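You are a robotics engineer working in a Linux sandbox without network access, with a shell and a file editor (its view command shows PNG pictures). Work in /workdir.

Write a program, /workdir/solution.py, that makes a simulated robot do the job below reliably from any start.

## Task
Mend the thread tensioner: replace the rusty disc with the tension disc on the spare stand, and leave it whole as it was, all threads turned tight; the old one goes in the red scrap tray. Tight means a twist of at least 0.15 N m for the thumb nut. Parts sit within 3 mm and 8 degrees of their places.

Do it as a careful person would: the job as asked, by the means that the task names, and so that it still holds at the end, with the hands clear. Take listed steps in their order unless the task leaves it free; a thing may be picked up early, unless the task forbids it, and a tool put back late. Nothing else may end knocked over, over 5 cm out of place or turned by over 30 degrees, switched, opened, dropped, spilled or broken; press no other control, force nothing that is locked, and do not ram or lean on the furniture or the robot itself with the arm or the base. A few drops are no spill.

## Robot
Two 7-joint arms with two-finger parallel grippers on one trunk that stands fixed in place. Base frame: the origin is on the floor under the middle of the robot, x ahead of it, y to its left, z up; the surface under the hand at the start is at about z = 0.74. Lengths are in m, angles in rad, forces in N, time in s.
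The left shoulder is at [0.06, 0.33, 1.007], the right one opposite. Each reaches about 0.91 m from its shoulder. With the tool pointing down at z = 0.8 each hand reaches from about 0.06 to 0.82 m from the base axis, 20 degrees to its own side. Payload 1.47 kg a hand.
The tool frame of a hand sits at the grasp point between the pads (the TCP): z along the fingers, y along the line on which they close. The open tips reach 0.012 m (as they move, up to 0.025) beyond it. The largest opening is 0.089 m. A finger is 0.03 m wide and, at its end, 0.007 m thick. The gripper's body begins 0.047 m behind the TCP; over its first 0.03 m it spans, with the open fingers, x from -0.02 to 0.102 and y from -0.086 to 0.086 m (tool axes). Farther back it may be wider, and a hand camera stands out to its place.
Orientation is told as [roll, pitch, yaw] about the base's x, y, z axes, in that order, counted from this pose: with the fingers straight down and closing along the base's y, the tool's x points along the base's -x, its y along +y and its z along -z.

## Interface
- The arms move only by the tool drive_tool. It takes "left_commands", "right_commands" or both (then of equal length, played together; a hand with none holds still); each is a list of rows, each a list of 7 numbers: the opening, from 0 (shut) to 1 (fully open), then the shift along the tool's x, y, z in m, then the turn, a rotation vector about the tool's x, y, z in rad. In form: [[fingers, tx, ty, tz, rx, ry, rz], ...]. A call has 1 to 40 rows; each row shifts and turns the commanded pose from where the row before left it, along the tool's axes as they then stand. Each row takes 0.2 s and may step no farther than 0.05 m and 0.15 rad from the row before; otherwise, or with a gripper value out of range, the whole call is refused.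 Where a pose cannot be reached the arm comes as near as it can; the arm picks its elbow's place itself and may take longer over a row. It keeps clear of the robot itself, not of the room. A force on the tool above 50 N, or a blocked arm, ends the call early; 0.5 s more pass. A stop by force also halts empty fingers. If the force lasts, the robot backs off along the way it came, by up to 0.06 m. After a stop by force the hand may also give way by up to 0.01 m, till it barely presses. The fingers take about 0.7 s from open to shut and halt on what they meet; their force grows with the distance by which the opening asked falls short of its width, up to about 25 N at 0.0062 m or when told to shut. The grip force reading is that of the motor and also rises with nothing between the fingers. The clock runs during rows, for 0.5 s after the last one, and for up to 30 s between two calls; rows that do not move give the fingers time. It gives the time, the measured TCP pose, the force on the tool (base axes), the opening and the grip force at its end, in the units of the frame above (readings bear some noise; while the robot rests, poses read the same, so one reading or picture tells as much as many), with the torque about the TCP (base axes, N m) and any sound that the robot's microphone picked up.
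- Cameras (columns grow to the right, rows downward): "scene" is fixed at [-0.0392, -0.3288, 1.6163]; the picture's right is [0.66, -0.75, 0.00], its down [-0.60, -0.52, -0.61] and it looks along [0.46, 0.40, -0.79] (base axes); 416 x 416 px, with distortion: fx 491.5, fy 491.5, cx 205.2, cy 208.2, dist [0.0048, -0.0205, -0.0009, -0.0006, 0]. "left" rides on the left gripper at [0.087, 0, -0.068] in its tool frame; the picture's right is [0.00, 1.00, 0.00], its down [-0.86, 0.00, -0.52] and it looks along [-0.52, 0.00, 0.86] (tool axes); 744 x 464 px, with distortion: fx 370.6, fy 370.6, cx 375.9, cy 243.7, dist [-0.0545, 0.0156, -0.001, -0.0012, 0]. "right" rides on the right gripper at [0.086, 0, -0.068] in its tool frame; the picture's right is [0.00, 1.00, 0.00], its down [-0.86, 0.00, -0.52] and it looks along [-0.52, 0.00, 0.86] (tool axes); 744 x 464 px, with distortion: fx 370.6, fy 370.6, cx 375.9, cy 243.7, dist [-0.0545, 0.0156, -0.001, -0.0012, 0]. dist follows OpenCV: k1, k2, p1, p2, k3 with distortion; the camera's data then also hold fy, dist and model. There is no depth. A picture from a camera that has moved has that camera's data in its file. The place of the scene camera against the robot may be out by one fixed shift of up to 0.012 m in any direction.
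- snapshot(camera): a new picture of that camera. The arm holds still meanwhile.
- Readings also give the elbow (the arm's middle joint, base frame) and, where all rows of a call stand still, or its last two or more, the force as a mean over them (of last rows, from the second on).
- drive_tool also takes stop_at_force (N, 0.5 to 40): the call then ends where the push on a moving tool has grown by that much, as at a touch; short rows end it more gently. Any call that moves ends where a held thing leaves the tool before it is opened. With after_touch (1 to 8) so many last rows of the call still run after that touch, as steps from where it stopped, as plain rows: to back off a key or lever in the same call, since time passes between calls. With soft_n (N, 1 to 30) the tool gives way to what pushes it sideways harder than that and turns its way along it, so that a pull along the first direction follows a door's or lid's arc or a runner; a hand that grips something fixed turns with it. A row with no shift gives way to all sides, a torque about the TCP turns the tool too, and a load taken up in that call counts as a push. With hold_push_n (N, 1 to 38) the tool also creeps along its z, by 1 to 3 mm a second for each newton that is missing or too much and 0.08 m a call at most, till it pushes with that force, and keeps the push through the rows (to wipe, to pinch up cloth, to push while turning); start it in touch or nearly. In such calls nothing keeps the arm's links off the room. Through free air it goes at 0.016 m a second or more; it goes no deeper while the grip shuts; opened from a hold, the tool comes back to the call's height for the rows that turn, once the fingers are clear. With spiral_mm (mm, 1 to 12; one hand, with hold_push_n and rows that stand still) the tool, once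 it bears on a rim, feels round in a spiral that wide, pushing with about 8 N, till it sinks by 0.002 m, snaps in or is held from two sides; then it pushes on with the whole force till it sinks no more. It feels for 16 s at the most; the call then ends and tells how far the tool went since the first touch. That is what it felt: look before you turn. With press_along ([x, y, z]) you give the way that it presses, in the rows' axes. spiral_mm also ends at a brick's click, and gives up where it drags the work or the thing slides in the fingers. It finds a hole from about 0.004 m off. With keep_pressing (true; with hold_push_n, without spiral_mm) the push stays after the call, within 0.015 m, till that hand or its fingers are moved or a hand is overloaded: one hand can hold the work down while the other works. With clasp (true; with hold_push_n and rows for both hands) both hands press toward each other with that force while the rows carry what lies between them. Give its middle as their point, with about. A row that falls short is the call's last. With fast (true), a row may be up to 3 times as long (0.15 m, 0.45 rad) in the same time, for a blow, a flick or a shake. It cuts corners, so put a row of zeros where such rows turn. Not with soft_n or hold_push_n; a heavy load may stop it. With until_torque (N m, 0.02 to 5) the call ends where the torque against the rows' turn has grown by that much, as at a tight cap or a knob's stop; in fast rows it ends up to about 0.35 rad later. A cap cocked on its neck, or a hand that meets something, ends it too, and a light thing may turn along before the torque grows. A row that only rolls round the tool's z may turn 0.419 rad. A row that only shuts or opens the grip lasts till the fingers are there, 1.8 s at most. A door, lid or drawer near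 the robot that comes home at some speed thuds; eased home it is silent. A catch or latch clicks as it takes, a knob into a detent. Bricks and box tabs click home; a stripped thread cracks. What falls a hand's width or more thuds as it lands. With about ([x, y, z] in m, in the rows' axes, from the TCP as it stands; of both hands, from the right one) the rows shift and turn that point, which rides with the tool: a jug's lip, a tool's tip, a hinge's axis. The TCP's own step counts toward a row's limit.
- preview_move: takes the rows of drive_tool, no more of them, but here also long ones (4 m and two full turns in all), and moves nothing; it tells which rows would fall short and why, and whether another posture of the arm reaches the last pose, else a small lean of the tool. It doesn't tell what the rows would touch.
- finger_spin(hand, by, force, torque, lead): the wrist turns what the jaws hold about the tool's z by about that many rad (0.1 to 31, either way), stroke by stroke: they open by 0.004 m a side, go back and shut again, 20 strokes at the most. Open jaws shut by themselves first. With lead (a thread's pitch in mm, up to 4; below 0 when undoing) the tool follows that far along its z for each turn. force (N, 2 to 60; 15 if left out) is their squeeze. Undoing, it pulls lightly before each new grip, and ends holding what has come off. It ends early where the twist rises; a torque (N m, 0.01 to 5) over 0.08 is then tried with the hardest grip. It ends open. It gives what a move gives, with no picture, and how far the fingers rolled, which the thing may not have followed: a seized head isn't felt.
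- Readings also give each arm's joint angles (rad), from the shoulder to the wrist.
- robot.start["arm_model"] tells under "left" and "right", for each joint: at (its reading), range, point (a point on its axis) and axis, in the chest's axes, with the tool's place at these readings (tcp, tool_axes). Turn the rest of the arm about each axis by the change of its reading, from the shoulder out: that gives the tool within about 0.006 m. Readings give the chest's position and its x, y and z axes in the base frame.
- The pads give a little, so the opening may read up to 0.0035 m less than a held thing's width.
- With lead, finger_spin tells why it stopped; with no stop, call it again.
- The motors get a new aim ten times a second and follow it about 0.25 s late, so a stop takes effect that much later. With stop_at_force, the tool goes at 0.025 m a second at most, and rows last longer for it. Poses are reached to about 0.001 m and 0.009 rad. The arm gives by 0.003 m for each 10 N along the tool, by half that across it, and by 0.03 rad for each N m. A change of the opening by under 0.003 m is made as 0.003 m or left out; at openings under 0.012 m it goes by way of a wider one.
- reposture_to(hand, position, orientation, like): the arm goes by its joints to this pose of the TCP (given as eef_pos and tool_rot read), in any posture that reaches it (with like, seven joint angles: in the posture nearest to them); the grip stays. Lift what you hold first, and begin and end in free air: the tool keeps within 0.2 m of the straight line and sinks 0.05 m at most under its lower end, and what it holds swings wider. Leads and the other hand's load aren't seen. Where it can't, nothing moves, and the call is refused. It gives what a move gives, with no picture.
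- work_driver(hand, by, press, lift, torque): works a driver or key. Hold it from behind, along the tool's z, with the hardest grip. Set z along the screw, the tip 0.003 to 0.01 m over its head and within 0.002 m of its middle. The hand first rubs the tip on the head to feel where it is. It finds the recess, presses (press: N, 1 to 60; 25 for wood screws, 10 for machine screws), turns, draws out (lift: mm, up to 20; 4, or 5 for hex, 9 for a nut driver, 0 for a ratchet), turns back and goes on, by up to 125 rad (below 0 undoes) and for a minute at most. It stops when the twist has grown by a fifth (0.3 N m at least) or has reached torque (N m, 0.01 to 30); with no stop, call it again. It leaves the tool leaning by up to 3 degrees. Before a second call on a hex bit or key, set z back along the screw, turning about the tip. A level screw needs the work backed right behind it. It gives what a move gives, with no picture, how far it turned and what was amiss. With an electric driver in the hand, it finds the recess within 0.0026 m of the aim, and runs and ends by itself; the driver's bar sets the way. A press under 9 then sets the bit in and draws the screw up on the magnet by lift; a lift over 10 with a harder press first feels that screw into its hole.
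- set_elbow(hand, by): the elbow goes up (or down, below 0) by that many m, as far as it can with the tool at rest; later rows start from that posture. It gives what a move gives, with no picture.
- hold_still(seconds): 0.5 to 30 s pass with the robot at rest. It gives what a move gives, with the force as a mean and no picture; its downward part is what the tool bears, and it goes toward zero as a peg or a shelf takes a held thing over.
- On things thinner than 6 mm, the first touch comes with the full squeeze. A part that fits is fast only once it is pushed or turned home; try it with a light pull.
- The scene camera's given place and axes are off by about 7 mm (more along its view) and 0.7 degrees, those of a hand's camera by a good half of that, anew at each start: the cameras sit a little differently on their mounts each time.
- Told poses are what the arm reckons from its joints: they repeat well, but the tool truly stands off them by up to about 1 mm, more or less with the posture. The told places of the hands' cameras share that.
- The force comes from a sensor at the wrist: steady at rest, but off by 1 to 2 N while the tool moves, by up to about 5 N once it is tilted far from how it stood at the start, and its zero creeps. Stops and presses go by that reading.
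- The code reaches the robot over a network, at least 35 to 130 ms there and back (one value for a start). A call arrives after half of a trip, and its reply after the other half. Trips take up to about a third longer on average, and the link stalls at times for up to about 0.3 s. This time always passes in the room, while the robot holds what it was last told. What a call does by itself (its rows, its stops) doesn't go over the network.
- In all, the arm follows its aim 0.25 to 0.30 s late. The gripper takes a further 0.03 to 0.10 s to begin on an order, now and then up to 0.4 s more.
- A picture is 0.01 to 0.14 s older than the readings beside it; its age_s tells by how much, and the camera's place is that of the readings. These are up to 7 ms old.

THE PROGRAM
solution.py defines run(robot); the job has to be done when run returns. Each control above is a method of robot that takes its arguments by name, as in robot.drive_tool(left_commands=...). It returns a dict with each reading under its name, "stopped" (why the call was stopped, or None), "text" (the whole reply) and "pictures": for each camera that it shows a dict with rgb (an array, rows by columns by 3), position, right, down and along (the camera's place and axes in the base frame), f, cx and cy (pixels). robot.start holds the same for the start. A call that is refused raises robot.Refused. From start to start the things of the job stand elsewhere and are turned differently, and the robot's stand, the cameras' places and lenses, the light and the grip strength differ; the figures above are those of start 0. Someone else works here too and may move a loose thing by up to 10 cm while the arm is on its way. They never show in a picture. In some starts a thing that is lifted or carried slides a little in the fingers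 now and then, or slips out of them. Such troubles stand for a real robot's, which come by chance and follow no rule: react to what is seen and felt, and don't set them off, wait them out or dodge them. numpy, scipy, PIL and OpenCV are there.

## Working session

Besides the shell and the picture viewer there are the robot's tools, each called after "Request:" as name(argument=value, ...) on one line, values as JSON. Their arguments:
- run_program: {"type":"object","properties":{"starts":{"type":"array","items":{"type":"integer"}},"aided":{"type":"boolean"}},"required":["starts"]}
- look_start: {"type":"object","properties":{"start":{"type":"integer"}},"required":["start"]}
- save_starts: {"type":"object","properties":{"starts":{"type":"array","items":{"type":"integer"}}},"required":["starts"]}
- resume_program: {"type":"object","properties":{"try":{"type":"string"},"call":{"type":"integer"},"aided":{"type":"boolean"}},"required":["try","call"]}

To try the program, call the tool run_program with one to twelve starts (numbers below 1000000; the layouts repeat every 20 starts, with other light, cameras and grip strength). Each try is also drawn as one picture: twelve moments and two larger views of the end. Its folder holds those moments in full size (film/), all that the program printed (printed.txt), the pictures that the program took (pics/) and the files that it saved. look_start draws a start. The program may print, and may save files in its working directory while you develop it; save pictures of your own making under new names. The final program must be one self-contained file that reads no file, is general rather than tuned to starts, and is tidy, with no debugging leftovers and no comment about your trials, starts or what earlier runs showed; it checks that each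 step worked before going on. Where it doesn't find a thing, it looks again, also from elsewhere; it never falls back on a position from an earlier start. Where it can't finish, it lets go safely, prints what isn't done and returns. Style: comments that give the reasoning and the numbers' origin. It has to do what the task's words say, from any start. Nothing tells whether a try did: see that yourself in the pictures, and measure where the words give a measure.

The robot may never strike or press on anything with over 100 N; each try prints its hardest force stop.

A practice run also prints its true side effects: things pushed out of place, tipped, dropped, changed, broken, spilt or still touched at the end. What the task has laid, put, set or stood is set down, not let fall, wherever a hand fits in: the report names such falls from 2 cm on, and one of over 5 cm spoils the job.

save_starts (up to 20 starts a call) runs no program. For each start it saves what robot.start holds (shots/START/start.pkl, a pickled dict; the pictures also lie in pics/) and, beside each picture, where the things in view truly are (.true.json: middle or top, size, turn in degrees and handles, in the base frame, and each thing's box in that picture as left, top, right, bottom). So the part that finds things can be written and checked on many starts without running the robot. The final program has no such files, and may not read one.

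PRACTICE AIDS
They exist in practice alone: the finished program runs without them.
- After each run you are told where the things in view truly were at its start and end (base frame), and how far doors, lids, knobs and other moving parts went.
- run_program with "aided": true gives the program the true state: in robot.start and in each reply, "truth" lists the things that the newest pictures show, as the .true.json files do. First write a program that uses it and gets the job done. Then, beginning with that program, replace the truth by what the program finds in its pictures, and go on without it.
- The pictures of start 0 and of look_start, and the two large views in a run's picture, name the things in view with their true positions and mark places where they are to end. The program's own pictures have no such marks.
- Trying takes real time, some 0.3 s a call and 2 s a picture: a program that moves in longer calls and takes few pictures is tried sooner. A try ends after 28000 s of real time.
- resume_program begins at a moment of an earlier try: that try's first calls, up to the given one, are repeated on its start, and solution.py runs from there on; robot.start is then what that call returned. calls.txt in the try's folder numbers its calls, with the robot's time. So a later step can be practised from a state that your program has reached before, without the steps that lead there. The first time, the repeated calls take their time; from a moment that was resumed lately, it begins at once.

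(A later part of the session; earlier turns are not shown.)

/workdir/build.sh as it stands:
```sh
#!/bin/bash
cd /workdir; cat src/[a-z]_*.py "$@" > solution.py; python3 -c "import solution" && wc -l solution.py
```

```bash
cd /workdir && cat src/b_vision.py
```

```text
# ---------------------------------------------------------------------- seeing

CLEAR = 0.33                            # between a part's outline and that of clutter


class View:
    """A hand's picture. `mount` corrects the camera's told pose: a rotation
    vector and a shift, both in the camera's own axes."""

    def __init__(self, picture, tcp, axes, gap, mount):
        self.picture, self.tcp, self.axes, self.gap = picture, tcp, axes, gap
        told = np.column_stack([picture["right"], picture["down"], picture["along"]])
        told = Rotation.from_matrix(told).as_matrix()
        self.frame = told @ Rotation.from_rotvec(mount[:3]).as_matrix()
        self.origin = np.array(picture["position"]) + told @ mount[3:]

    def remounted(self, mount):
        return View(self.picture, self.tcp, self.axes, self.gap, mount)

    def pixels(self, points):
        seen = (np.asarray(points) - self.origin) @ self.frame
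        depth = np.maximum(seen[..., 2], 1e-3)
        # The lens model folds over far outside the picture, hence the clip.
        x, y = np.clip(seen[..., 0] / depth, -2, 2), np.clip(seen[..., 1] / depth, -2, 2)
        lens = self.picture
        k1, k2, p1, p2, k3 = lens.get("dist", np.zeros(5))
        r2 = x * x + y * y
        radial = 1 + r2 * (k1 + r2 * (k2 + r2 * k3))
        u = x * radial + 2 * p1 * x * y + p2 * (r2 + 2 * x * x)
        v = y * radial + p1 * (r2 + 2 * y * y) + 2 * p2 * x * y
        return np.stack([lens["f"] * u + lens["cx"],
                         lens.get("fy", lens["f"]) * v + lens["cy"]], -1)

    def unhidden(self):
        """1 where the picture shows the room, 0 where it shows a finger."""
        mask = np.ones(self.picture["rgb"].shape[:2], np.float32)
        tip = tip_reach(self.gap) + 0.001
        for side in (-1, 1):
            corners = [[x, side * (self.gap / 2 + y), z] for x in (-0.017, 0.017)
                       for y, z in ((-0.002, tip), (0.011, tip), (-0.002, -0.06), (0.04, -0.06))]
            outline = self.pixels(self.tcp + np.array(corners) @ self.axes.T)
            cv2.fillConvexPoly(mask, cv2.convexHull(outline.astype(np.int32)), 0.0)
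        return mask

    def on_level(self, point, z):
        """Where the line of sight through a point meets the level `z`."""
        return self.origin + (point - self.origin) * (z - self.origin[2]) / (point - self.origin)[2]

    @cached_property
    def shades(self):
        """How far each pixel has each colour, from 0 to 1. Colours are taken against the
        bench's own, which cancels the light and the camera's cast."""
        seen = self.unhidden()
        tone = np.log(cv2.GaussianBlur(self.picture["rgb"].astype(np.float32), (0, 0), 0.8) + 4)
        # Between 0.25 and 0.62 m ahead of the robot, most of what shows is bare bench.
        strips = [np.array([0.435, self.origin[1] + y, BENCH_Z]) for y in (-0.3, 0, 0.3)]
        bench = np.vstack([self.chart(strip, 0.185, 0.005, np.dstack([tone, seen])) for strip in strips])
        red, green, blue = np.moveaxis(tone - np.median(bench[bench[..., 3] > 0.99, :3], axis=0), 2, 0)
        def share(value, full):
            return np.clip(value / full, 0, 1) * seen
        grey = share(blue - red - 0.08, 0.25)
        return {"grey": grey,
                "dark": share(-red - 0.1, 0.3),
                "red": share(red - green - 0.3, 0.3),
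                "steel": grey * share(blue, 0.4),
                "black": grey * share(-red - 0.5, 0.3),
                "brass": share(green - blue - 0.2, 0.25) * share(red + 0.5, 0.2),
                "rust": share(red - green - 0.1, 0.15) * share(green - blue + 0.2, 0.15)}

    def chart(self, centre, half, cell, image=None):
        """The picture laid flat on the level plane through `centre`: rows run along
        the base's x and columns along its y, `half` to each side."""
        steps = np.arange(-round(half / cell), round(half / cell) + 1) * cell
        x, y = np.meshgrid(centre[0] + steps, centre[1] + steps, indexing="ij")
        at = self.pixels(np.stack([x, y, np.full_like(x, centre[2])], -1)).astype(np.float32)
        image = self.picture["rgb"].astype(np.float32) if image is None else image
        return cv2.remap(image, at[..., 0], at[..., 1], cv2.INTER_LINEAR)


def summit(score, cell):
    """The offset of a score map's peak from its middle, between cells, and its height."""
    i, j = np.array(np.unravel_index(score[1:-1, 1:-1].argmax(), np.subtract(score.shape, 2))) + 1
    def between(a, b, c):
        return np.clip(0.5 * (a - c) / min(a - 2 * b + c, -1e-9), -1, 1)
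    middle = (len(score) - 1) / 2
    return cell * np.array([i + between(*score[i - 1:i + 2, j]) - middle,
                            j + between(*score[i, j - 1:j + 2]) - middle, 0]), score[i, j]


def find_glint(view, guess, radius, search):
    """A bright round spot of steel near `guess`: its middle, and the match from 0 to 1.
    Steel stands out best from wood and brass in the blue channel."""
    cell = 0.0002
    steps = np.arange(-round(1.7 * radius / cell), round(1.7 * radius / cell) + 1) * cell
    spot = np.clip((radius - np.hypot(*np.meshgrid(steps, steps))) / 0.0006 + 0.5, 0, 1)
    blue = view.chart(guess, search + steps[-1], cell)[..., 2].copy()
    if blue.std() < 2:
        return guess, 0.0
    shift, match = summit(cv2.matchTemplate(blue, spot.astype(np.float32), cv2.TM_CCOEFF_NORMED), cell)
    return guess + shift, match


def find_outline(views, part, guess, search):
    """An upright part near `guess`: the middle of its foot, and how clear its outline is
    in the worst of the views.

    Each arc spans 55 degrees to either side: beyond that the fingers may be. A point
    of it counts up to 1 where the colour steps across the arc, down to -1 along it."""
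    cell = 0.0002
    size = (2 * round(search / cell) + 1,) * 2
    spread = np.radians(np.linspace(-55, 55, 23))
    scores = np.zeros((len(views), *size))
    for view, score in zip(views, scores):
        toward = np.arctan2(*(view.origin - guess)[1::-1])
        for radius, height, side in part.arcs:
            chart = view.chart(guess + height * UP, search + radius + 0.002, cell)
            # Square roots even out the cameras' grain between light and shade.
            slopes = np.gradient(cv2.GaussianBlur(np.sqrt(chart), (0, 0), 2), axis=(0, 1))
            for angle in toward + side + spread:
                cos, sin = np.cos(angle), np.sin(angle)
                at = (len(chart) - 1) / 2 + radius / cell * np.array([sin, cos])
                x, y = (cv2.getRectSubPix(slope, size, tuple(at)) for slope in slopes)
                across = np.linalg.norm(cos * x + sin * y, axis=2)
                along = np.linalg.norm(cos * y - sin * x, axis=2)
                score += (across - along) / (across + along + 0.1)
    shift, clear = summit(scores.min(axis=0) / (len(part.arcs) * len(spread)), cell)
    return guess + shift, clear


def sits_at(view, part, foot, play):
    """Whether the part is seen upright within `play` of a place. The search goes wider,
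    so that a like part one step down the post is known by its offset."""
    seen, clear = find_outline([view], part, foot, play + 0.002)
    return clear > CLEAR and np.linalg.norm(seen - foot) < play


def find_seat(view, guess, part, search):
    """The seat of the peg near `guess`, bare or with `part` on it, or None."""
    if part is not None:
        seat, clear = find_outline([view], part, guess, search)
        return seat if clear > CLEAR else None
    pin = (PIN_GLINT - PEG_SEAT) * UP
    glint, match = find_glint(view, guess + pin, 0.003, search)
    return glint - pin if match > 0.62 else None        # the board's grain reaches 0.55


class Map:
    """Where a wide view shows one colour, laid flat on the level `z`."""
    CELL, HALF = 0.003, 0.48

    def __init__(self, view, colour, z):
        self.centre = view.on_level(view.origin + view.frame[:, 2], z)
        self.shade = view.chart(self.centre, self.HALF, self.CELL, view.shades[colour])

    def at(self, point):
        return self.shade[tuple(np.round((point - self.centre + self.HALF)[:2] / self.CELL).astype(int))]

    def matches(self, size, most=3):
        """The best places for a patch of the colour with other colours all round it, as
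        (score up to 1, middle, yaw). `size` gives a rectangle's sides or a diameter."""
        band = 0.018
        reach = round((np.linalg.norm(size) / 2 + 1.5 * band) / self.CELL)
        x, y = np.mgrid[-reach:reach + 1, -reach:reach + 1] * self.CELL
        yaws = np.radians(np.arange(-90, 90, 3)) if np.ndim(size) else [0.0]
        scores = []
        for yaw in yaws:
            if np.ndim(size):
                out = np.maximum(abs(x * np.cos(yaw) + y * np.sin(yaw)) - size[0] / 2,
                                 abs(y * np.cos(yaw) - x * np.sin(yaw)) - size[1] / 2)
            else:
                out = np.hypot(x, y) - size / 2
            inside, around = (out < 0) & (out > -band), (out > 0) & (out < band)
            weights = inside / inside.sum() - around / around.sum()
            scores.append(cv2.filter2D(self.shade, -1, weights, borderType=cv2.BORDER_CONSTANT))
        best, which = np.max(scores, axis=0), np.argmax(scores, axis=0)
        found = []
        for _ in range(most):
            i, j = np.unravel_index(best.argmax(), best.shape)
            middle = self.centre + np.array([i, j, 0]) * self.CELL - self.HALF * FLAT
            found.append((best[i, j], middle, yaws[which[i, j]]))
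            cv2.circle(best, (int(j), int(i)), round(np.min(size) / self.CELL), -1.0, -1)
        return found


def find_tensioner(view):
    """A grey plate with bright screws at its corners (the card's print of it has dull
    ones, and paper all round), or None. The post stands in its middle."""
    for score, middle, yaw in Map(view, "grey", BENCH_Z + PLATE_TOP).matches(PLATE_SIZE):
        plate = Place(middle * FLAT + BENCH_Z * UP, yaw)
        screws = [find_glint(view, screw, 0.004, 0.008)[1] for screw in plate.at(SCREWS)]
        if score > 0.5 and np.median(screws) > 0.7:
            return plate
    return None


def find_board(view, bench, taken):
    """The peg board, or None. Its dark outline gives its place but for a half turn; three
    of its pegs (bare, or with the parts in `taken`) must then be found in their pattern."""
    for score, middle, yaw in Map(view, "dark", bench + BOARD_TOP).matches(BOARD_SIZE):
        for way in (yaw, yaw + np.pi) if score > 0.4 else ():
            rough = Place(middle * FLAT + bench * UP, way).at(PEGS + PEG_SEAT * UP)
            seats = {k: find_seat(view, seat, taken.get(k), 0.012) for k, seat in enumerate(rough)}
            for three in combinations([k for k in seats if seats[k] is not None], 3):
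                # As complex numbers, turning and shifting the pattern is a linear fit.
                seen = np.array([complex(*seats[k][:2]) for k in three])
                pattern = np.array([complex(*PEGS[k, :2]) for k in three])
                turn, shift = np.polyfit(pattern, seen, 1)
                if abs(abs(turn) - 1) < 0.04 and abs(turn * pattern + shift - seen).max() < 0.002:
                    return Place(np.array([shift.real, shift.imag, bench]), np.angle(turn))
    return None


def find_tray(view, bench):
    """The red tray, or None."""
    red = Map(view, "red", bench + TRAY_RIM - 0.005)
    # Closing covers the white labels.
    red.shade = cv2.morphologyEx(red.shade, cv2.MORPH_CLOSE, np.ones((11, 11), np.uint8))
    score, middle, yaw = red.matches(TRAY_SIZE, 1)[0]
    return Place(middle * FLAT + bench * UP, yaw) if score > 0.7 else None


def find_patch(view, part, z, others, before=None):
    """A patch of the part's size and colour on the level `z`, or None. Patches in line
    with any point of `others` are those things. Given an earlier picture from the same
    station only what is new counts, and then a faint or lopsided patch will do."""
    patches, paper = Map(view, part.colour, z), Map(view, "steel", z)
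    paper.shade = cv2.blur(paper.shade, (31, 31))
    if before is not None:
        # Widening the old patches by two cells covers the arm's play.
        old = cv2.dilate(Map(before, part.colour, z).shade, np.ones((5, 5), np.uint8))
        patches.shade = np.maximum(patches.shade - old, 0)
    for score, middle, _ in patches.matches(2 * part.radius, 10):
        apart = min(np.linalg.norm(view.on_level(middle, other[2]) - other) for other in others)
        # With white all round, it is one of the card's prints.
        likely = score > 0.15 if before else score > 0.7 and paper.at(middle) < 0.35
        if likely and apart > 0.022:
            return middle
    return None


def find_pose(views, part, near):
    """The middle and the axis (toward its top) of a part that lies anyhow over the point
    `near` of the bench, from the silhouette that covers its colour best in all views."""
    around = np.linspace(0, 2 * np.pi, 20, endpoint=False)
    # The last of a part's arcs that are wider than its hole lies on its upper rim.
    upper = [radius for radius, _, _ in part.arcs if radius > 0.005][-1]
    rims = np.array([[radius * np.cos(angle), radius * np.sin(angle), end * part.height / 2]
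                     for radius, end in ((part.radius, -1), (upper, 1)) for angle in around])
    # The dark between the spring's coils is as grey as they are.
    colour = "grey" if part is SPRING else part.colour
    gains = [view.shades[colour] - 0.35 for view in views]
    def frame(pose):
        return Rotation.from_euler("yz", pose[3:]).as_matrix()
    def loss(pose):
        total = 0.0
        for view, gain in zip(views, gains):
            corners = view.pixels(near + pose[:3] + rims @ frame(pose).T)
            left, top = np.maximum(corners.min(axis=0).astype(int), 0)
            window = gain[top:top + 130, left:left + 130]
            inside = np.zeros(window.shape, np.uint8)
            outline = cv2.convexHull(((corners - (left, top)) * 16).astype(np.int32))
            cv2.fillConvexPoly(inside, outline, 1, shift=4)
            total -= (window * inside).sum()
        return total
    # A cone can pass for its reverse, so each quarter of the compass gets a search of its own.
    fits = [differential_evolution(loss, [(-0.02, 0.02), (-0.02, 0.02), (0.003, 0.05), (0, np.pi),
                                          (yaw, yaw + np.pi / 2)], popsize=8, maxiter=40, tol=0.002,
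                                   polish=False, seed=0)
            for yaw in np.arange(4) * np.pi / 2]
    pose = min(fits, key=lambda fit: fit.fun).x
    FITS[:] = fits
    return near + pose[:3], frame(pose)[:, 2]
FITS=[]
```

```bash
cd /workdir && cat src/c_hand.py
```

```text
# ---------------------------------------------------------------------- moving

DOWN = np.diag([-1.0, 1.0, -1.0])       # the tool's axes at roll = pitch = yaw = 0
FULL_GAP = 0.089
SIDE_STIFFNESS = 10 / 0.0015            # the arm gives 1.5 mm for 10 N across the tool
REACH = 0.71                            # from the shoulder, level, with the tool down
TRAVEL_Z = BENCH_Z + 0.15               # a held part then clears the post by 2 cm
ROOM = 0.007                            # between each open finger and a part
TWIST = 0.9                             # keeps the last joint well off its stop


class Hand:
    """One arm, always with its fingers down. Rows count from the commanded pose, not
    from the measured one, so the former is kept here as `aim` and `aim_axes`."""

    def __init__(self, robot, name):
        self.robot, self.name = robot, name
        self.side = 1 if name == "left" else -1
        self.model = robot.start["arm_model"][name]
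        self.chest = np.array(robot.start["chest position"])
        self.shoulder = self.chest + self.model["point"][0]
        self.mount = np.zeros(6)
        self.post = None                # the post's foot as this arm reckons it
        self.first_views = []           # the bench before this hand has moved anything
        self.read(robot.start)
        self.adopt_pose()
        self.opening = min(self.gap / FULL_GAP, 1.0)

    def read(self, reply):
        self.stopped = reply["stopped"] or ""
        self.tcp = np.array(reply[self.name + "_eef_pos"])
        self.axes = Rotation.from_euler("xyz", reply[self.name + "_tool_rot"]).as_matrix() @ DOWN
        self.gap = reply[self.name + "_finger_gap"]
        self.force = np.array(reply[self.name + "_ft_force"])
        self.moment = np.array(reply[self.name + "_moment"])

    def adopt_pose(self):
        self.aim, self.aim_axes = self.tcp, self.axes

    def look(self):
        picture = self.robot.snapshot(camera=self.name)["pictures"][self.name]
        return View(picture, self.tcp, self.axes, self.gap, self.mount)

    def rest(self):
        self.read(self.robot.hold_still(seconds=1.0))

    def distance(self, point):
        return np.linalg.norm((point - self.shoulder)[:2])

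    def facing(self, point, twist=TWIST):
        """Tool axes over `point` with the last joint always at the same angle: the
        arm's small errors then stay alike, and the camera is on the robot's side."""
        x, y, _ = point - self.shoulder
        return turned(np.arctan2(y, x) + self.side * twist) @ DOWN

    def drive(self, steps, **options):
        rows = [[float(value) for value in (self.opening, *step)] for step in steps]
        self.read(self.robot.drive_tool(**{self.name + "_commands": rows}, **options))

    def grip(self, gap):
        self.opening = gap / FULL_GAP
        self.drive(np.zeros((2, 6)))

    def open_for(self, part):
        self.grip(2 * (part.radius + ROOM))

    def move(self, to, axes=None, step=0.04, **options):
        """Goes straight to a pose. Tells whether a touch ended the way."""
        axes = self.aim_axes if axes is None else axes
        way, turn = to - self.aim, Rotation.from_matrix(self.aim_axes.T @ axes).as_rotvec()
        count = int(min(np.linalg.norm(way) / step + np.linalg.norm(turn) / 0.14, 38)) + 1
        frames = [self.aim_axes @ Rotation.from_rotvec(turn * k / count).as_matrix()
                  for k in range(count)]
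        self.drive([np.r_[way @ frame, turn] / count for frame in frames] + [np.zeros(6)], **options)
        if self.stopped and options and "left the tool" not in self.stopped:
            # The commanded pose is left on the line, as far along as the tool got.
            self.aim = self.aim + way * ((self.tcp - self.aim) @ way) / (way @ way)
            return True
        self.arrive(to, axes)
        return False

    def arrive(self, to, axes):
        self.aim, self.aim_axes = to, axes
        if self.stopped or np.linalg.norm(self.tcp - to) > 0.008:
            self.adopt_pose()
            if "left the tool" in self.stopped:
                raise Lost("it slipped out of the fingers")
            raise Trouble(f"the {self.name} arm fell short of its way ({self.stopped})")

    def settle(self, to):
        """The joints stick, which leaves the tool up to 1 mm off; a few nudges halve that."""
        for _ in range(5):
            if np.linalg.norm((to - self.tcp)[:2]) < 0.00035 and abs(to[2] - self.tcp[2]) < 0.0005:
                return
            self.move(self.aim + 0.7 * (to - self.tcp))

    def lower(self, to, force=5.0, step=0.002):
        """Feels its way down. Tells whether it touched something."""
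        return self.move(to, step=step, stop_at_force=force)

    def rise(self, z=TRAVEL_Z):
        if self.aim[2] < z - 0.002:
            self.move(self.aim * FLAT + z * UP, step=0.01)

    def hop(self, over, z=TRAVEL_Z, twist=TWIST):
        """Rises and goes by the joints to stand over a point. Left to itself the arm lets
        its elbow wander into a stop, so the posture is named: all links in one plane."""
        self.rise()
        to, axes = over * FLAT + z * UP, self.facing(over, twist)
        def joints(free):
            return np.array([free[0], free[1], 0, free[2], 0, free[3], free[4]])
        def miss(free):
            tcp, frame = self.tool_at(joints(free))
            return np.r_[tcp - to, 0.2 * Rotation.from_matrix(frame @ axes.T).as_rotvec()]
        x, y, _ = over - self.shoulder
        fit = least_squares(miss, [-self.side * np.arctan2(y, x), 0.2, 2.0, 1.0, twist - np.pi])
        self.read(self.robot.reposture_to(
            hand=self.name, position=to.tolist(), like=joints(fit.x).tolist(),
            orientation=Rotation.from_matrix(axes @ DOWN).as_euler("xyz").tolist()))
        self.arrive(to, axes)

    def tool_at(self, joints):
        tcp, frame = np.array(self.model["tcp"]), np.array(self.model["tool_axes"]).T
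        links = zip(joints, self.model["at"], self.model["point"], self.model["axis"])
        for angle, at, point, axis in reversed(list(links)):
            turn = Rotation.from_rotvec(np.multiply(axis, angle - at)).as_matrix()
            tcp, frame = turn @ (tcp - point) + point, turn @ frame
        return tcp + self.chest, frame

    def park(self):
        """Out to its own side, clear of the work and of the other arm."""
        self.hop(np.array([0.30, self.side * 0.52, 0]), z=BENCH_Z + 0.28)

    def feel_for_hole(self):
        self.drive(np.zeros((3, 6)), hold_push_n=8, spiral_mm=4)
        self.adopt_pose()

    def spin(self, **options):
        self.read(self.robot.finger_spin(hand=self.name, force=20, **options))
        self.adopt_pose()
        self.opening = 0.0 if self.holds(NUT) else self.gap / FULL_GAP

    @property
    def laden(self):
        """Whether the fingers are shut on something thicker than the post."""
        return self.opening == 0 and self.gap > 0.010

    def holds(self, part):
        # The pads give, so the gap may read up to 3.5 mm less than the part's width.
        return -0.0045 < self.gap - 2 * part.radius < 0.002
```

```bash
cd /workdir && cat src/d_job.py
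```

```text
# --------------------------------------------------------------------- the job

PITCH_MM = 1.25                         # of the post's M8 thread
TIGHT = 0.15                            # N m, as the task asks
SHOVE = 0.10                            # how far someone may move a loose thing
PARKED = (NUT, SPRING, COLLAR, DISC)    # in the order of taking off, one to each peg
LOOSE = ("peg board", "spare stand", "scrap tray")


def hold_height(part):
    """How far the TCP stands over the foot of a part that it holds."""
    return part.bare + tip_reach(2 * part.radius)


def fit_mount(views, plate):
    """The camera's error and the plate's place that best explain where the screws and the
    post's tip appear from several sides; None if too few of them agree."""
    marks = np.vstack([SCREWS, POST_TOP * UP])
    radii = [0.004] * len(SCREWS) + [0.003]
    def placed(x):
        return Place(np.r_[x[6:8], plate.middle[2]], x[8])
    def misses(x):
        moved, points = [view.remounted(x[:6]) for view in views], placed(x).at(marks)
        # The last terms hold the mount to its usual scatter: 0.01 rad and 5 mm weigh as 0.3 px.
        return np.concatenate([moved[v].pixels(points[m]) - at for v, m, at in sightings]
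                              + [30 * x[:3], 60 * x[3:6]])
    x = np.r_[np.zeros(6), plate.middle[:2], plate.yaw]
    for search in (0.016, 0.005, 0.002):
        sightings = []
        for v, view in enumerate(view.remounted(x[:6]) for view in views):
            for m, point in enumerate(placed(x).at(marks)):
                glint, match = find_glint(view, point, radii[m], search)
                if match > 0.8:
                    sightings.append((v, m, view.pixels(glint)))
        x = least_squares(misses, x, loss="soft_l1", f_scale=0.5, x_scale=0.001).x
    agreeing = np.sum(np.linalg.norm(misses(x)[:-6].reshape(-1, 2), axis=1) < 1.5)
    return (x[:6], placed(x)) if agreeing >= 2.5 * len(views) else None


class Job:
    def __init__(self, robot):
        self.left, self.right = Hand(robot, "left"), Hand(robot, "right")
        self.hand = self.left           # the one at work; the other is parked
        self.plate = None               # the tensioner's, which is fixed
        self.places = {}                # where the loose things were last seen
        self.taken = {}                 # the parts on the board, by peg
        self.spare_waits = True
        self.part = None                # the one being moved
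        self.grasp = None               # from the TCP to its foot, in the tool's axes

    @property
    def bench(self):
        return BENCH_Z if self.hand.post is None else self.hand.post[2]

    @property
    def held_foot(self):
        return self.hand.tcp + self.hand.axes @ self.grasp

    def use_hand_for(self, point):
        """Hands over where the other arm serves both this point and the post better. The
        one at work stays at it if it would reach the point even after a shove."""
        def rank(hand):
            return (hand.distance(self.plate.middle) > REACH,
                    max(hand.distance(point) + SHOVE, REACH), hand is not self.hand)
        best = min(self.left, self.right, key=rank)
        if best is not self.hand:
            self.hand.park()
            self.hand = best
        if best.post is None:
            self.calibrate()

    # Finding things

    def look_round(self, near):
        """Wide pictures from one station after another, the best for `near` first."""
        hand = self.hand
        stations = [np.array([x, hand.side * y, 0])
                    for x in (0.38, 0.26) for y in (0.20, 0.0, 0.38, -0.14)]
        # From this height the clear part of the picture lies about 0.08 m ahead.
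        stations.sort(key=lambda station: np.linalg.norm((station + [0.08, 0, 0] - near)[:2]))
        for station in stations:
            hand.hop(station, z=BENCH_Z + 0.34, twist=0.6)
            yield hand.look()

    def search(self, what, find, near):
        for view in self.look_round(near):
            found = find(view)
            if found is not None:
                return found
        raise Trouble(f"the {what} is nowhere to be seen")

    def lookalikes(self, part):
        """Points on the things that might be taken for this part."""
        points = [self.plate.at(z * UP) for z in (0.05, 0.07, 0.09)]
        points += [self.places["peg board"].at(PEGS[peg] + (PEG_SEAT + other.height) * UP)
                   for peg, other in self.taken.items() if other is not part]
        if self.spare_waits and part is not SPARE:
            points.append(self.places["spare stand"].at(PIN_TOP * UP))
        return points

    def find_spare(self, view):
        top = find_patch(view, SPARE, self.bench + PIN_TOP, self.lookalikes(SPARE))
        return None if top is None else Place(top - PIN_TOP * UP)

    def survey(self, name):
        find = {"peg board": lambda view: find_board(view, self.bench, self.taken),
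                "scrap tray": lambda view: find_tray(view, self.bench),
                "spare stand": self.find_spare}[name]
        self.places[name] = self.search(name, find, self.places.get(name, self.plate).middle)

    def visit(self, name, peg, part=None):
        """Goes to stand over a peg, bare or with `part` on it, and gives its seat. It is
        sought from the travelling height and then from close by; if it isn't there
        at either look, it has been moved, and is surveyed anew."""
        hand = self.hand
        for attempt in range(3):
            if attempt:
                self.survey(name)
            place = self.places[name]
            guess = place.at(peg) * FLAT + (self.bench + PEG_SEAT) * UP
            hand.hop(guess)
            seat = find_seat(hand.look(), guess, part, 0.010)
            # Any lower than 8 cm, a held disc would hide the pin.
            if seat is not None and not hand.lower(seat + 0.08 * UP, force=8, step=0.005):
                seat = find_seat(hand.look(), seat, part, 0.003)
                if seat is not None:
                    place.middle = place.middle + seat - guess
                    return seat
        raise Lost(f"the {self.part.name} or its peg isn't to be seen on the {name}")

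    # Learning the hand's camera

    def calibrate(self):
        """The camera sits up to 9 mm off its told place, and the nut has to meet the post
        within 0.5 mm. So the tensioner, which is fixed, serves as a gauge."""
        hand = self.hand
        hand.grip(FULL_GAP)
        for _ in range(2):
            foot = self.plate.middle
            hand.hop(foot, z=foot[2] + 0.18)
            views = []
            # Turning the wrist parts the camera's error from the post's place; the
            # side step and the two heights part its tilt from its shift.
            for twist, height, aside in ((0.5, 0.16, 0.05), (0.5, 0.135, 0), (2.0, 0.135, 0),
                                         (3.5, 0.135, 0), (2.7, 0.18, 0), (TWIST, 0.18, 0),
                                         (TWIST, 0.135, 0)):
                axes = hand.facing(foot, twist)
                hand.move(foot + height * UP + aside * hand.side * axes[:, 1], axes)
                views.append(hand.look())
            fit = fit_mount(views, self.plate)
            if fit is not None:
                break
            self.plate = self.search("tensioner", find_tensioner, foot)
        else:
            raise Trouble("the tensioner's screws can't be made out")
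        mount, self.plate = fit
        foot = self.plate.middle
        hand.post = self.feel_post(foot + POST_TOP * UP) - POST_TOP * UP
        # Pictures can't tell a higher bench from a lower camera; the touch does.
        hand.mount = mount + np.r_[np.zeros(3), (hand.post - foot) * UP @ views[-1].frame]
        hand.grip(FULL_GAP)
        hand.first_views = list(self.look_round(foot))

    def feel_post(self, top):
        """The middle of the post's top: its height by a touch, and its place by the push
        on the hand when it grips the post or the nut from two sides in turn."""
        hand = self.hand
        hand.move(top + (tip_reach(0) + 0.012) * UP)
        hand.grip(0)
        if not hand.lower(hand.aim - 0.024 * UP, force=3, step=0.001):
            raise Trouble("the post's top can't be felt")
        top = top * FLAT + (hand.tcp[2] - tip_reach(hand.gap)) * UP
        hand.rise(hand.aim[2] + 0.005)
        hand.open_for(NUT)
        for twist in (TWIST + np.pi / 2, TWIST):
            hand.move(top + (hold_height(NUT) - NUT.height) * UP, hand.facing(top, twist), step=0.01)
            hand.rest()
            free = hand.force
            hand.grip(0)
            hand.rest()
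            across = hand.axes[:, 1] * FLAT
            top = top + across * ((hand.tcp - top + (hand.force - free) / SIDE_STIFFNESS) @ across)
            hand.open_for(NUT)
        return top

    # Handling the part

    def take(self, foot, bare=None, leeway=0.003):
        """Grips the part that the hand stands over, and lifts it. The fingertips may meet
        what it lies on by up to `leeway` sooner than expected."""
        hand, part = self.hand, self.part
        hand.open_for(part)
        at = foot + hold_height(part if bare is None else part._replace(bare=bare)) * UP
        hand.move(hand.aim * UP + foot * FLAT)
        if hand.lower(at, force=6, step=0.004):
            if hand.tcp[2] - at[2] > leeway:
                raise Lost(f"something is in the way of the {part.name}")
            # They reach 2 mm farther as they shut.
            at = foot * FLAT + (hand.tcp[2] + 0.0025) * UP
        hand.settle(at)
        hand.grip(0)
        self.lift(foot)

    def lift(self, foot):
        hand = self.hand
        self.grasp = (foot - hand.tcp) @ hand.axes * [1, 0, 1]
        if not hand.holds(self.part):
            hand.open_for(self.part)
            raise Lost(f"the {self.part.name} isn't between the fingers")
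        hand.rise()
        self.check_grasp()

    def check_grasp(self):
        """Makes sure that the part is still held as it was gripped, and sees just where.
        A slide shows as an offset over the usual 1.5 mm, or as a size that fits another
        height better. The slanting view can't measure it, so it calls for a fresh grip."""
        hand, view = self.hand, self.hand.look()
        (foot, clear), *elsewhere = (find_outline([view], self.part, self.held_foot + z * UP, 0.007)
                                     for z in (0, -0.004, 0.004))
        across = (foot - self.held_foot) @ hand.axes[:, 0]
        # In the gripper's shadow a sound outline may be only half as clear as in the open.
        if (not hand.holds(self.part) or abs(across) > 0.0018
                or clear < max(CLEAR / 2, *(0.75 * other for _, other in elsewhere))):
            raise Lost(f"the {self.part.name} has slid in the fingers")
        self.grasp[0] += across

    def slip_over(self, seat, guide):
        """Slides the part down a pin or the post, which stands `guide` over `seat`."""
        hand = self.hand
        for _ in range(3):
            hand.move(seat + (guide + 0.018) * UP - hand.aim_axes @ self.grasp, step=0.02)
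            self.check_grasp()
            home = seat - hand.aim_axes @ self.grasp
            if not hand.lower(home + (guide + 0.003) * UP):
                hand.settle(home + (guide + 0.003) * UP)
            for _ in range(3):
                hand.lower(hand.aim * FLAT + (home[2] - 0.004) * UP)
                if not hand.holds(self.part):
                    raise Lost(f"the {self.part.name} slipped out")
                # A touch above the guide's top shows how far the part has slid down.
                slid = max(hand.tcp[2] - home[2] - guide, 0)
                self.grasp[2] += slid
                home[2] += slid
                # Left on the guide's rim, it would be 6 mm short, less any unseen slide.
                if hand.tcp[2] - home[2] < 0.002:
                    return
                hand.feel_for_hole()
            hand.rise(home[2] + guide + 0.01)
        raise Lost(f"the {self.part.name} won't go on")

    def touch_down(self, floor):
        """Lowers the part on to a flat surface. Tells how much too soon it met something."""
        hand = self.hand
        home = floor - hand.aim_axes @ self.grasp
        hand.move(home * FLAT + hand.aim * UP)
        if not hand.lower(home + 0.008 * UP, force=6, step=0.004):
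            hand.lower(home - 0.008 * UP, force=3, step=0.001)
        # Fingertips that bear on the tray would drag it along as they open.
        hand.move(hand.aim + 0.001 * UP)
        return hand.tcp[2] - home[2]

    def let_go(self, seat, play):
        """Opens, rises and makes sure that the part has stayed within `play` of its seat."""
        hand = self.hand
        hand.open_for(self.part)
        hand.rise()
        if not sits_at(hand.look(), self.part, seat, play):
            raise Lost(f"the {self.part.name} hasn't stayed in its place")

    def take_from_post(self, height=None):
        self.hand.hop(self.hand.post)
        foot = self.hand.post + (height or self.part.seat) * UP
        if self.part is NUT:
            self.unscrew(foot)
        else:
            self.take(foot)

    def put_on_post(self):
        self.hand.hop(self.hand.post)
        seat = self.hand.post + self.part.seat * UP
        if self.part is NUT:
            self.screw_on(seat)
        else:
            self.slip_over(seat, POST_TOP - self.part.seat)
            self.let_go(seat, play=0.002)

    def take_from_board(self):
        peg = PARKED.index(self.part)
        seat = self.visit("peg board", PEGS[peg], self.part)
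        del self.taken[peg]
        self.take(seat)

    def put_on_board(self):
        peg = PARKED.index(self.part)
        seat = self.visit("peg board", PEGS[peg])
        self.slip_over(seat, PIN_TOP - PEG_SEAT)
        # The board is light and may have come along, and the pins have 1.5 mm of play.
        self.let_go(self.held_foot * FLAT + seat * UP, play=0.004)
        self.taken[peg] = self.part

    def take_from_stand(self):
        self.spare_waits = False
        self.take(self.visit("spare stand", np.zeros(3), SPARE))

    def put_in_tray(self):
        hand = self.hand
        for attempt in range(3):
            if attempt:
                self.survey("scrap tray")
            hand.hop(self.places["scrap tray"].middle)
            tray = find_tray(hand.look(), self.bench)
            if tray is None:
                continue
            self.check_grasp()
            floor = tray.at(TRAY_FLOOR * UP)
            if self.touch_down(floor) < 0.012:      # else it met the rim
                self.let_go(floor, play=0.010)
                tray = find_tray(hand.look(), self.bench)
                if tray is None or np.linalg.norm(tray.middle - floor) > min(TRAY_SIZE) / 2:
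                    raise Lost("the rusty disc isn't in the tray")
                self.places["scrap tray"] = tray
                return
        raise Trouble("the scrap tray can't be made out from close by")

    # The thread

    def square_up(self):
        """Spinning lets the tool drift; this sets it upright on the post's axis again."""
        hand = self.hand
        x, y, _ = -hand.axes[:, 0]
        at = hand.post * FLAT + hand.tcp * UP
        hand.move(at, turned(np.arctan2(y, x)) @ DOWN)
        hand.settle(at)

    def unscrew(self, foot):
        hand = self.hand
        hand.open_for(NUT)
        hand.move(foot + hold_height(NUT) * UP, step=0.01)
        for _ in range(6):              # a call makes under 3 turns, and the thread has 6.3
            self.square_up()
            hand.spin(by=-31, lead=-PITCH_MM)
            if hand.holds(NUT):
                # The last pull leaves its foot within 2 mm of the post's top: just where
                # the line of sight to it crosses the post's axis.
                view, top = hand.look(), hand.post + POST_TOP * UP
                sight = find_outline([view], NUT, top, 0.005)[0] - view.origin
                self.lift(view.origin + sight * (sight @ ((top - view.origin) * FLAT))
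                          / (sight @ (sight * FLAT)))
                return
        raise Trouble("the thumb nut won't come off")

    def screw_on(self, seat):
        hand = self.hand
        # The nut has to be down on the thread's start before the fingers open to turn it.
        self.slip_over(hand.post + THREAD_START * UP, POST_TOP - THREAD_START)
        for _ in range(6):
            hand.spin(by=31, lead=PITCH_MM, torque=TIGHT + 0.1)
            if hand.gap < NUT.radius:
                raise Lost("the thumb nut fell off the post")
            self.square_up()
            if self.is_tight():
                # Seen at a slant, a nut that has jammed high up seems to stand aside.
                self.let_go(seat, play=0.0025)
                return
        raise Trouble("the thumb nut won't come tight")

    def is_tight(self):
        """Tries the nut with a slow twist. The pads chatter on its knurl, so three readings
        have to be a third over what the task asks. A free nut turns with 0.05 N m, and
        a seated one gains that much in every 0.1 rad."""
        hand = self.hand
        free = hand.moment[2]
        hand.grip(0)
        over = 0
        for _ in range(20):
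            hand.drive([[0, 0, 0, 0, 0, 0.006]] * 2)
            over += hand.moment[2] - free > TIGHT * 4 / 3
            if over == 3:
                break
        hand.open_for(NUT)
        hand.adopt_pose()
        return over == 3

    # Getting a part back

    def lay_aside(self):
        """Sets whatever is held down on the bare bench in front of the tensioner."""
        hand = self.hand
        spot = hand.post - [0.11, 0, 0]
        hand.hop(spot)
        self.touch_down(spot)
        hand.open_for(self.part)
        hand.rise()
        return spot

    def retrieve(self):
        """Takes the part up afresh, wherever it has got to."""
        hand, part = self.hand, self.part
        self.taken = {peg: other for peg, other in self.taken.items() if other is not part}
        hand.rest()
        if hand.laden:
            near = self.lay_aside()
        else:
            lost_at = hand.tcp
            hand.open_for(part)
            hand.hop(hand.post)
            view = hand.look()
            for height in np.arange(part.seat, POST_TOP, 0.002):
                if sits_at(view, part, hand.post + height * UP, 0.002):
                    self.take_from_post(height)
                    return
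            hand.grip(FULL_GAP)
            near = self.search(part.name, self.find_stray, lost_at) * FLAT + self.bench * UP
        foot, clear = self.size_up(near)
        hand.hop(foot, twist=self.roomiest_twist(foot))
        if clear > CLEAR:
            self.take(foot, bare=max(part.bare, 0.0005))        # keeps the tips off the floor
        else:
            # It leans on something: feel for what it lies on, and grip it there.
            self.take(foot * FLAT + self.bench * UP, leeway=PLATE_TOP + 0.005)

    def find_stray(self, view):
        before = min(self.hand.first_views, key=lambda old: np.linalg.norm(old.origin - view.origin))
        level = self.bench + BOARD_TOP + self.part.height
        patch = find_patch(view, self.part, level, self.lookalikes(self.part), before)
        # Back on its stand, the spare disc is no news.
        stand = self.find_spare(view) if patch is None and self.part is SPARE else None
        return stand.middle if stand else patch

    def size_up(self, near):
        """The foot of a part that stands on one of the known levels, and how clear it is.
        Views from two sides agree on one level only."""
        hand = self.hand
        hand.grip(FULL_GAP)
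        views = []
        for twist in (0.5, 0.5 + np.pi / 2):
            hand.hop(near, twist=twist)
            views.append(hand.look())
        return max((find_outline(views, self.part, near + level * UP, 0.022)
                    for level in (0, TRAY_FLOOR, BOARD_TOP, PEG_SEAT, PLATE_TOP)),
                   key=lambda found: found[1])

    def roomiest_twist(self, foot):
        """The turn of the wrist that keeps the fingers farthest from pegs and edges, and the
        gripper's body from the post. A leaning part is thus gripped on its level axis."""
        board, stand, tray = (self.places[name] for name in LOOSE)
        low = np.vstack([board.at(PEGS), board.edge(BOARD_SIZE), stand.middle, tray.edge(TRAY_SIZE),
                         self.plate.middle, self.plate.edge(PLATE_SIZE)])
        def room(twist):
            axes = self.hand.facing(foot, twist)
            x, y, _ = ((low - foot) @ axes).T
            # At the height of the tray's rim a finger is 0.03 m wide and 0.02 m thick.
            fingers = np.maximum(abs(x) - 0.015, abs(abs(y) - self.part.radius - ROOM - 0.01) - 0.01)
            x, y, _ = (self.plate.middle - foot) @ axes
            body = max(abs(x - 0.041) - 0.061, abs(y) - 0.086)      # its span, as given
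            return min(fingers.min(), body, 0.015)
        return max(sorted(np.arange(0.5, 3.7, 0.1), key=lambda twist: abs(twist - TWIST)), key=room)

    # The whole

    def shift(self, part, take, put, place):
        self.use_hand_for(self.places[place].middle)
        self.part = part
        for _ in range(6):
            try:
                take()
                put()
                return
            except Lost as lost:
                print(f"Trying again: {lost}.")
                take = self.retrieve
        raise Trouble(f"the {part.name} keeps getting away")

    def prepare(self):
        self.right.park()
        self.plate = self.search("tensioner", find_tensioner, self.left.tcp + [0.08, 0, 0])
        self.calibrate()
        for name in LOOSE:
            self.survey(name)

    def steps(self):
        """The job in its order, as (what it is, the method, its arguments)."""
        steps = [("find the things", self.prepare, ())]
        steps += [(f"take off the {part.name}", self.shift,
                   (part, self.take_from_post, self.put_on_board, "peg board")) for part in PARKED]
        steps += [("put the rusty disc in the tray", self.shift,
                   (RUSTY, self.take_from_post, self.put_in_tray, "scrap tray")),
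                  ("fit the spare disc", self.shift,
                   (SPARE, self.take_from_stand, self.put_on_post, "spare stand"))]
        steps += [(f"refit the {part.name}", self.shift,
                   (part, self.take_from_board, self.put_on_post, "peg board"))
                  for part in reversed(PARKED)]
        return steps

    def leave(self):
        """Sets down what may still be held, and takes the hand clear."""
        hand = self.hand
        try:
            if self.part is not None and hand.laden:
                self.lay_aside()
            hand.open_for(DISC)
            hand.park()
        except (Trouble, hand.robot.Refused) as trouble:
            print(f"The {hand.name} hand couldn't leave: {trouble}.")


def run(robot):
    job = Job(robot)
    steps = job.steps()
    try:
        while steps:
            _, method, arguments = steps[0]
            method(*arguments)
            steps.pop(0)
        print("Done: the spare disc is fitted, the nut is tight and the rusty disc is in the tray.")
    except (Trouble, robot.Refused) as trouble:
        print(f"Giving up: {trouble}. Not done: {'; '.join(step[0] for step in steps)}.")
    job.leave()
```

```bash
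cd /workdir && ./build.sh dbg.py && cat ld.py show.py t22.py && ls runs | tail -20
```

```text
1121 solution.py
import pickle,glob,sys
exec(''.join(open(f).read() for f in sorted(glob.glob('/workdir/src/[a-z]_*.py'))))
np.set_printoptions(precision=2,suppress=True,linewidth=220)
def load(run): return pickle.load(open(f'/workdir/runs/{run}/log.pkl','rb'))
def V(p,m=None):
    q=dict(p); q['rgb']=cv2.imdecode(p['png'],1)
    return View(q,p['tcp'],p['R'],p['gap'],p['mount'] if m is None else m)
import cv2,numpy as np,pickle,sys
# show.py run i,j,k [full]
L=pickle.load(open('runs/'+sys.argv[1]+'/log.pkl','rb'))
idx=[]
for a in sys.argv[2].split(','):
    if ':' in a: b,c=a.split(':'); idx+=range(int(b),min(int(c)+1,len(L)))
    else: idx.append(int(a))
full=len(sys.argv)>3
ims=[]
for i in idx:
    p=L[i]; im=cv2.imdecode(p['png'],1)[...,::-1].copy()
    if not full: im=cv2.resize(im[150:420,255:505],None,fx=1.2,fy=1.2,interpolation=cv2.INTER_CUBIC)
    im=np.clip(im*1.4,0,255).astype(np.uint8)
    cv2.putText(im,f"{i} {p['tag']}",(3,14),0,0.45,(0,255,255),1); ims.append(im)
n=min(2 if full else 4,len(ims))
while len(ims)%n: ims.append(ims[0]*0)
cv2.imwrite('pics/a.png',np.vstack([np.hstack(ims[i:i+n]) for i in range(0,len(ims),n)]))
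from ld import *
import time
P={p.name:p for p in (NUT,SPRING,COLLAR,DISC,SPARE,RUSTY)}
ims=[]
for run in sys.argv[1:]:
    L=load(run); last=None
    for i,p in enumerate(L):
        if p['tag'].startswith('size_up') and (i+1==len(L) or not L[i+1]['tag'].startswith('size_up')):
            part=[q for n,q in P.items() if n in p['tag']][0]
            t=[t for t in p['truth'] if t['name']==part.name.replace('spare','tension')]
            if not t: continue
            t=min(t,key=lambda t:np.linalg.norm((np.array(t['centre'])-p['tcp'])[:2]))
            if (last is not None and np.linalg.norm(np.subtract(t['centre'],last))<0.02): continue
            last=t['centre']; k=i
            while L[k-1]['tag'].startswith('size_up'): k-=1
            vs=[V(q) for q in L[k:i+1]]; t0=time.time()
            c,a=find_pose(vs,part,p['tcp']*FLAT+0.74*UP)
            print(run[4:],i,part.name,t['tilt'],'tilt %.0f yaw %.0f'%(np.degrees(np.arccos(a[2])),np.degrees(np.arctan2(a[1],a[0]))),(c-last)*1000,[round(f.fun) for f in FITS],'%.1fs'%(time.time()-t0))
            for v in vs[:2]:
                px=v.pixels(np.array(last)).astype(int); col='grey' if part is SPRING else part.colour
                im=v.picture['rgb'][...,::-1]*1.2; im[...,1]+=v.shades[col]*60; im=np.clip(im,0,255).astype(np.uint8).copy()
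                e=np.cross(a,[0.3,0.5,0.7]); e/=np.linalg.norm(e); g=np.cross(a,e); an=np.linspace(0,6.283,30)[:,None]
                for r,h,cc in ((part.radius,-1,(0,0,255)),(0.0078 if part is SPRING else part.radius,1,(255,100,0))):
                    cv2.polylines(im,[(v.pixels(c+a*h*part.height/2+r*(np.cos(an)*e+np.sin(an)*g))*16).astype(np.int32)],True,cc,1,cv2.LINE_AA,4)
                im=np.pad(im,((50,50),(50,50),(0,0)))[px[1]:px[1]+100,px[0]:px[0]+100]; im=cv2.resize(im,None,fx=1.5,fy=1.5,interpolation=cv2.INTER_CUBIC)
                cv2.putText(im,f'{run[9:]}#{i} {t["tilt"]}',(2,12),0,0.45,(0,255,255)); ims.append(im)
while len(ims)%8: ims.append(ims[0]*0)
cv2.imwrite('pics/a.png',np.vstack([np.hstack(ims[i:i+8]) for i in range(0,len(ims),8)]))
013_start4
013_start6
013_start7
013_start9
014_start11
014_start12
014_start14
014_start15
014_start16
014_start17
014_start18
014_start19
015_start12
016_start12
017_start0
017_start10
017_start16
017_start18
017_start5
017_start8
```

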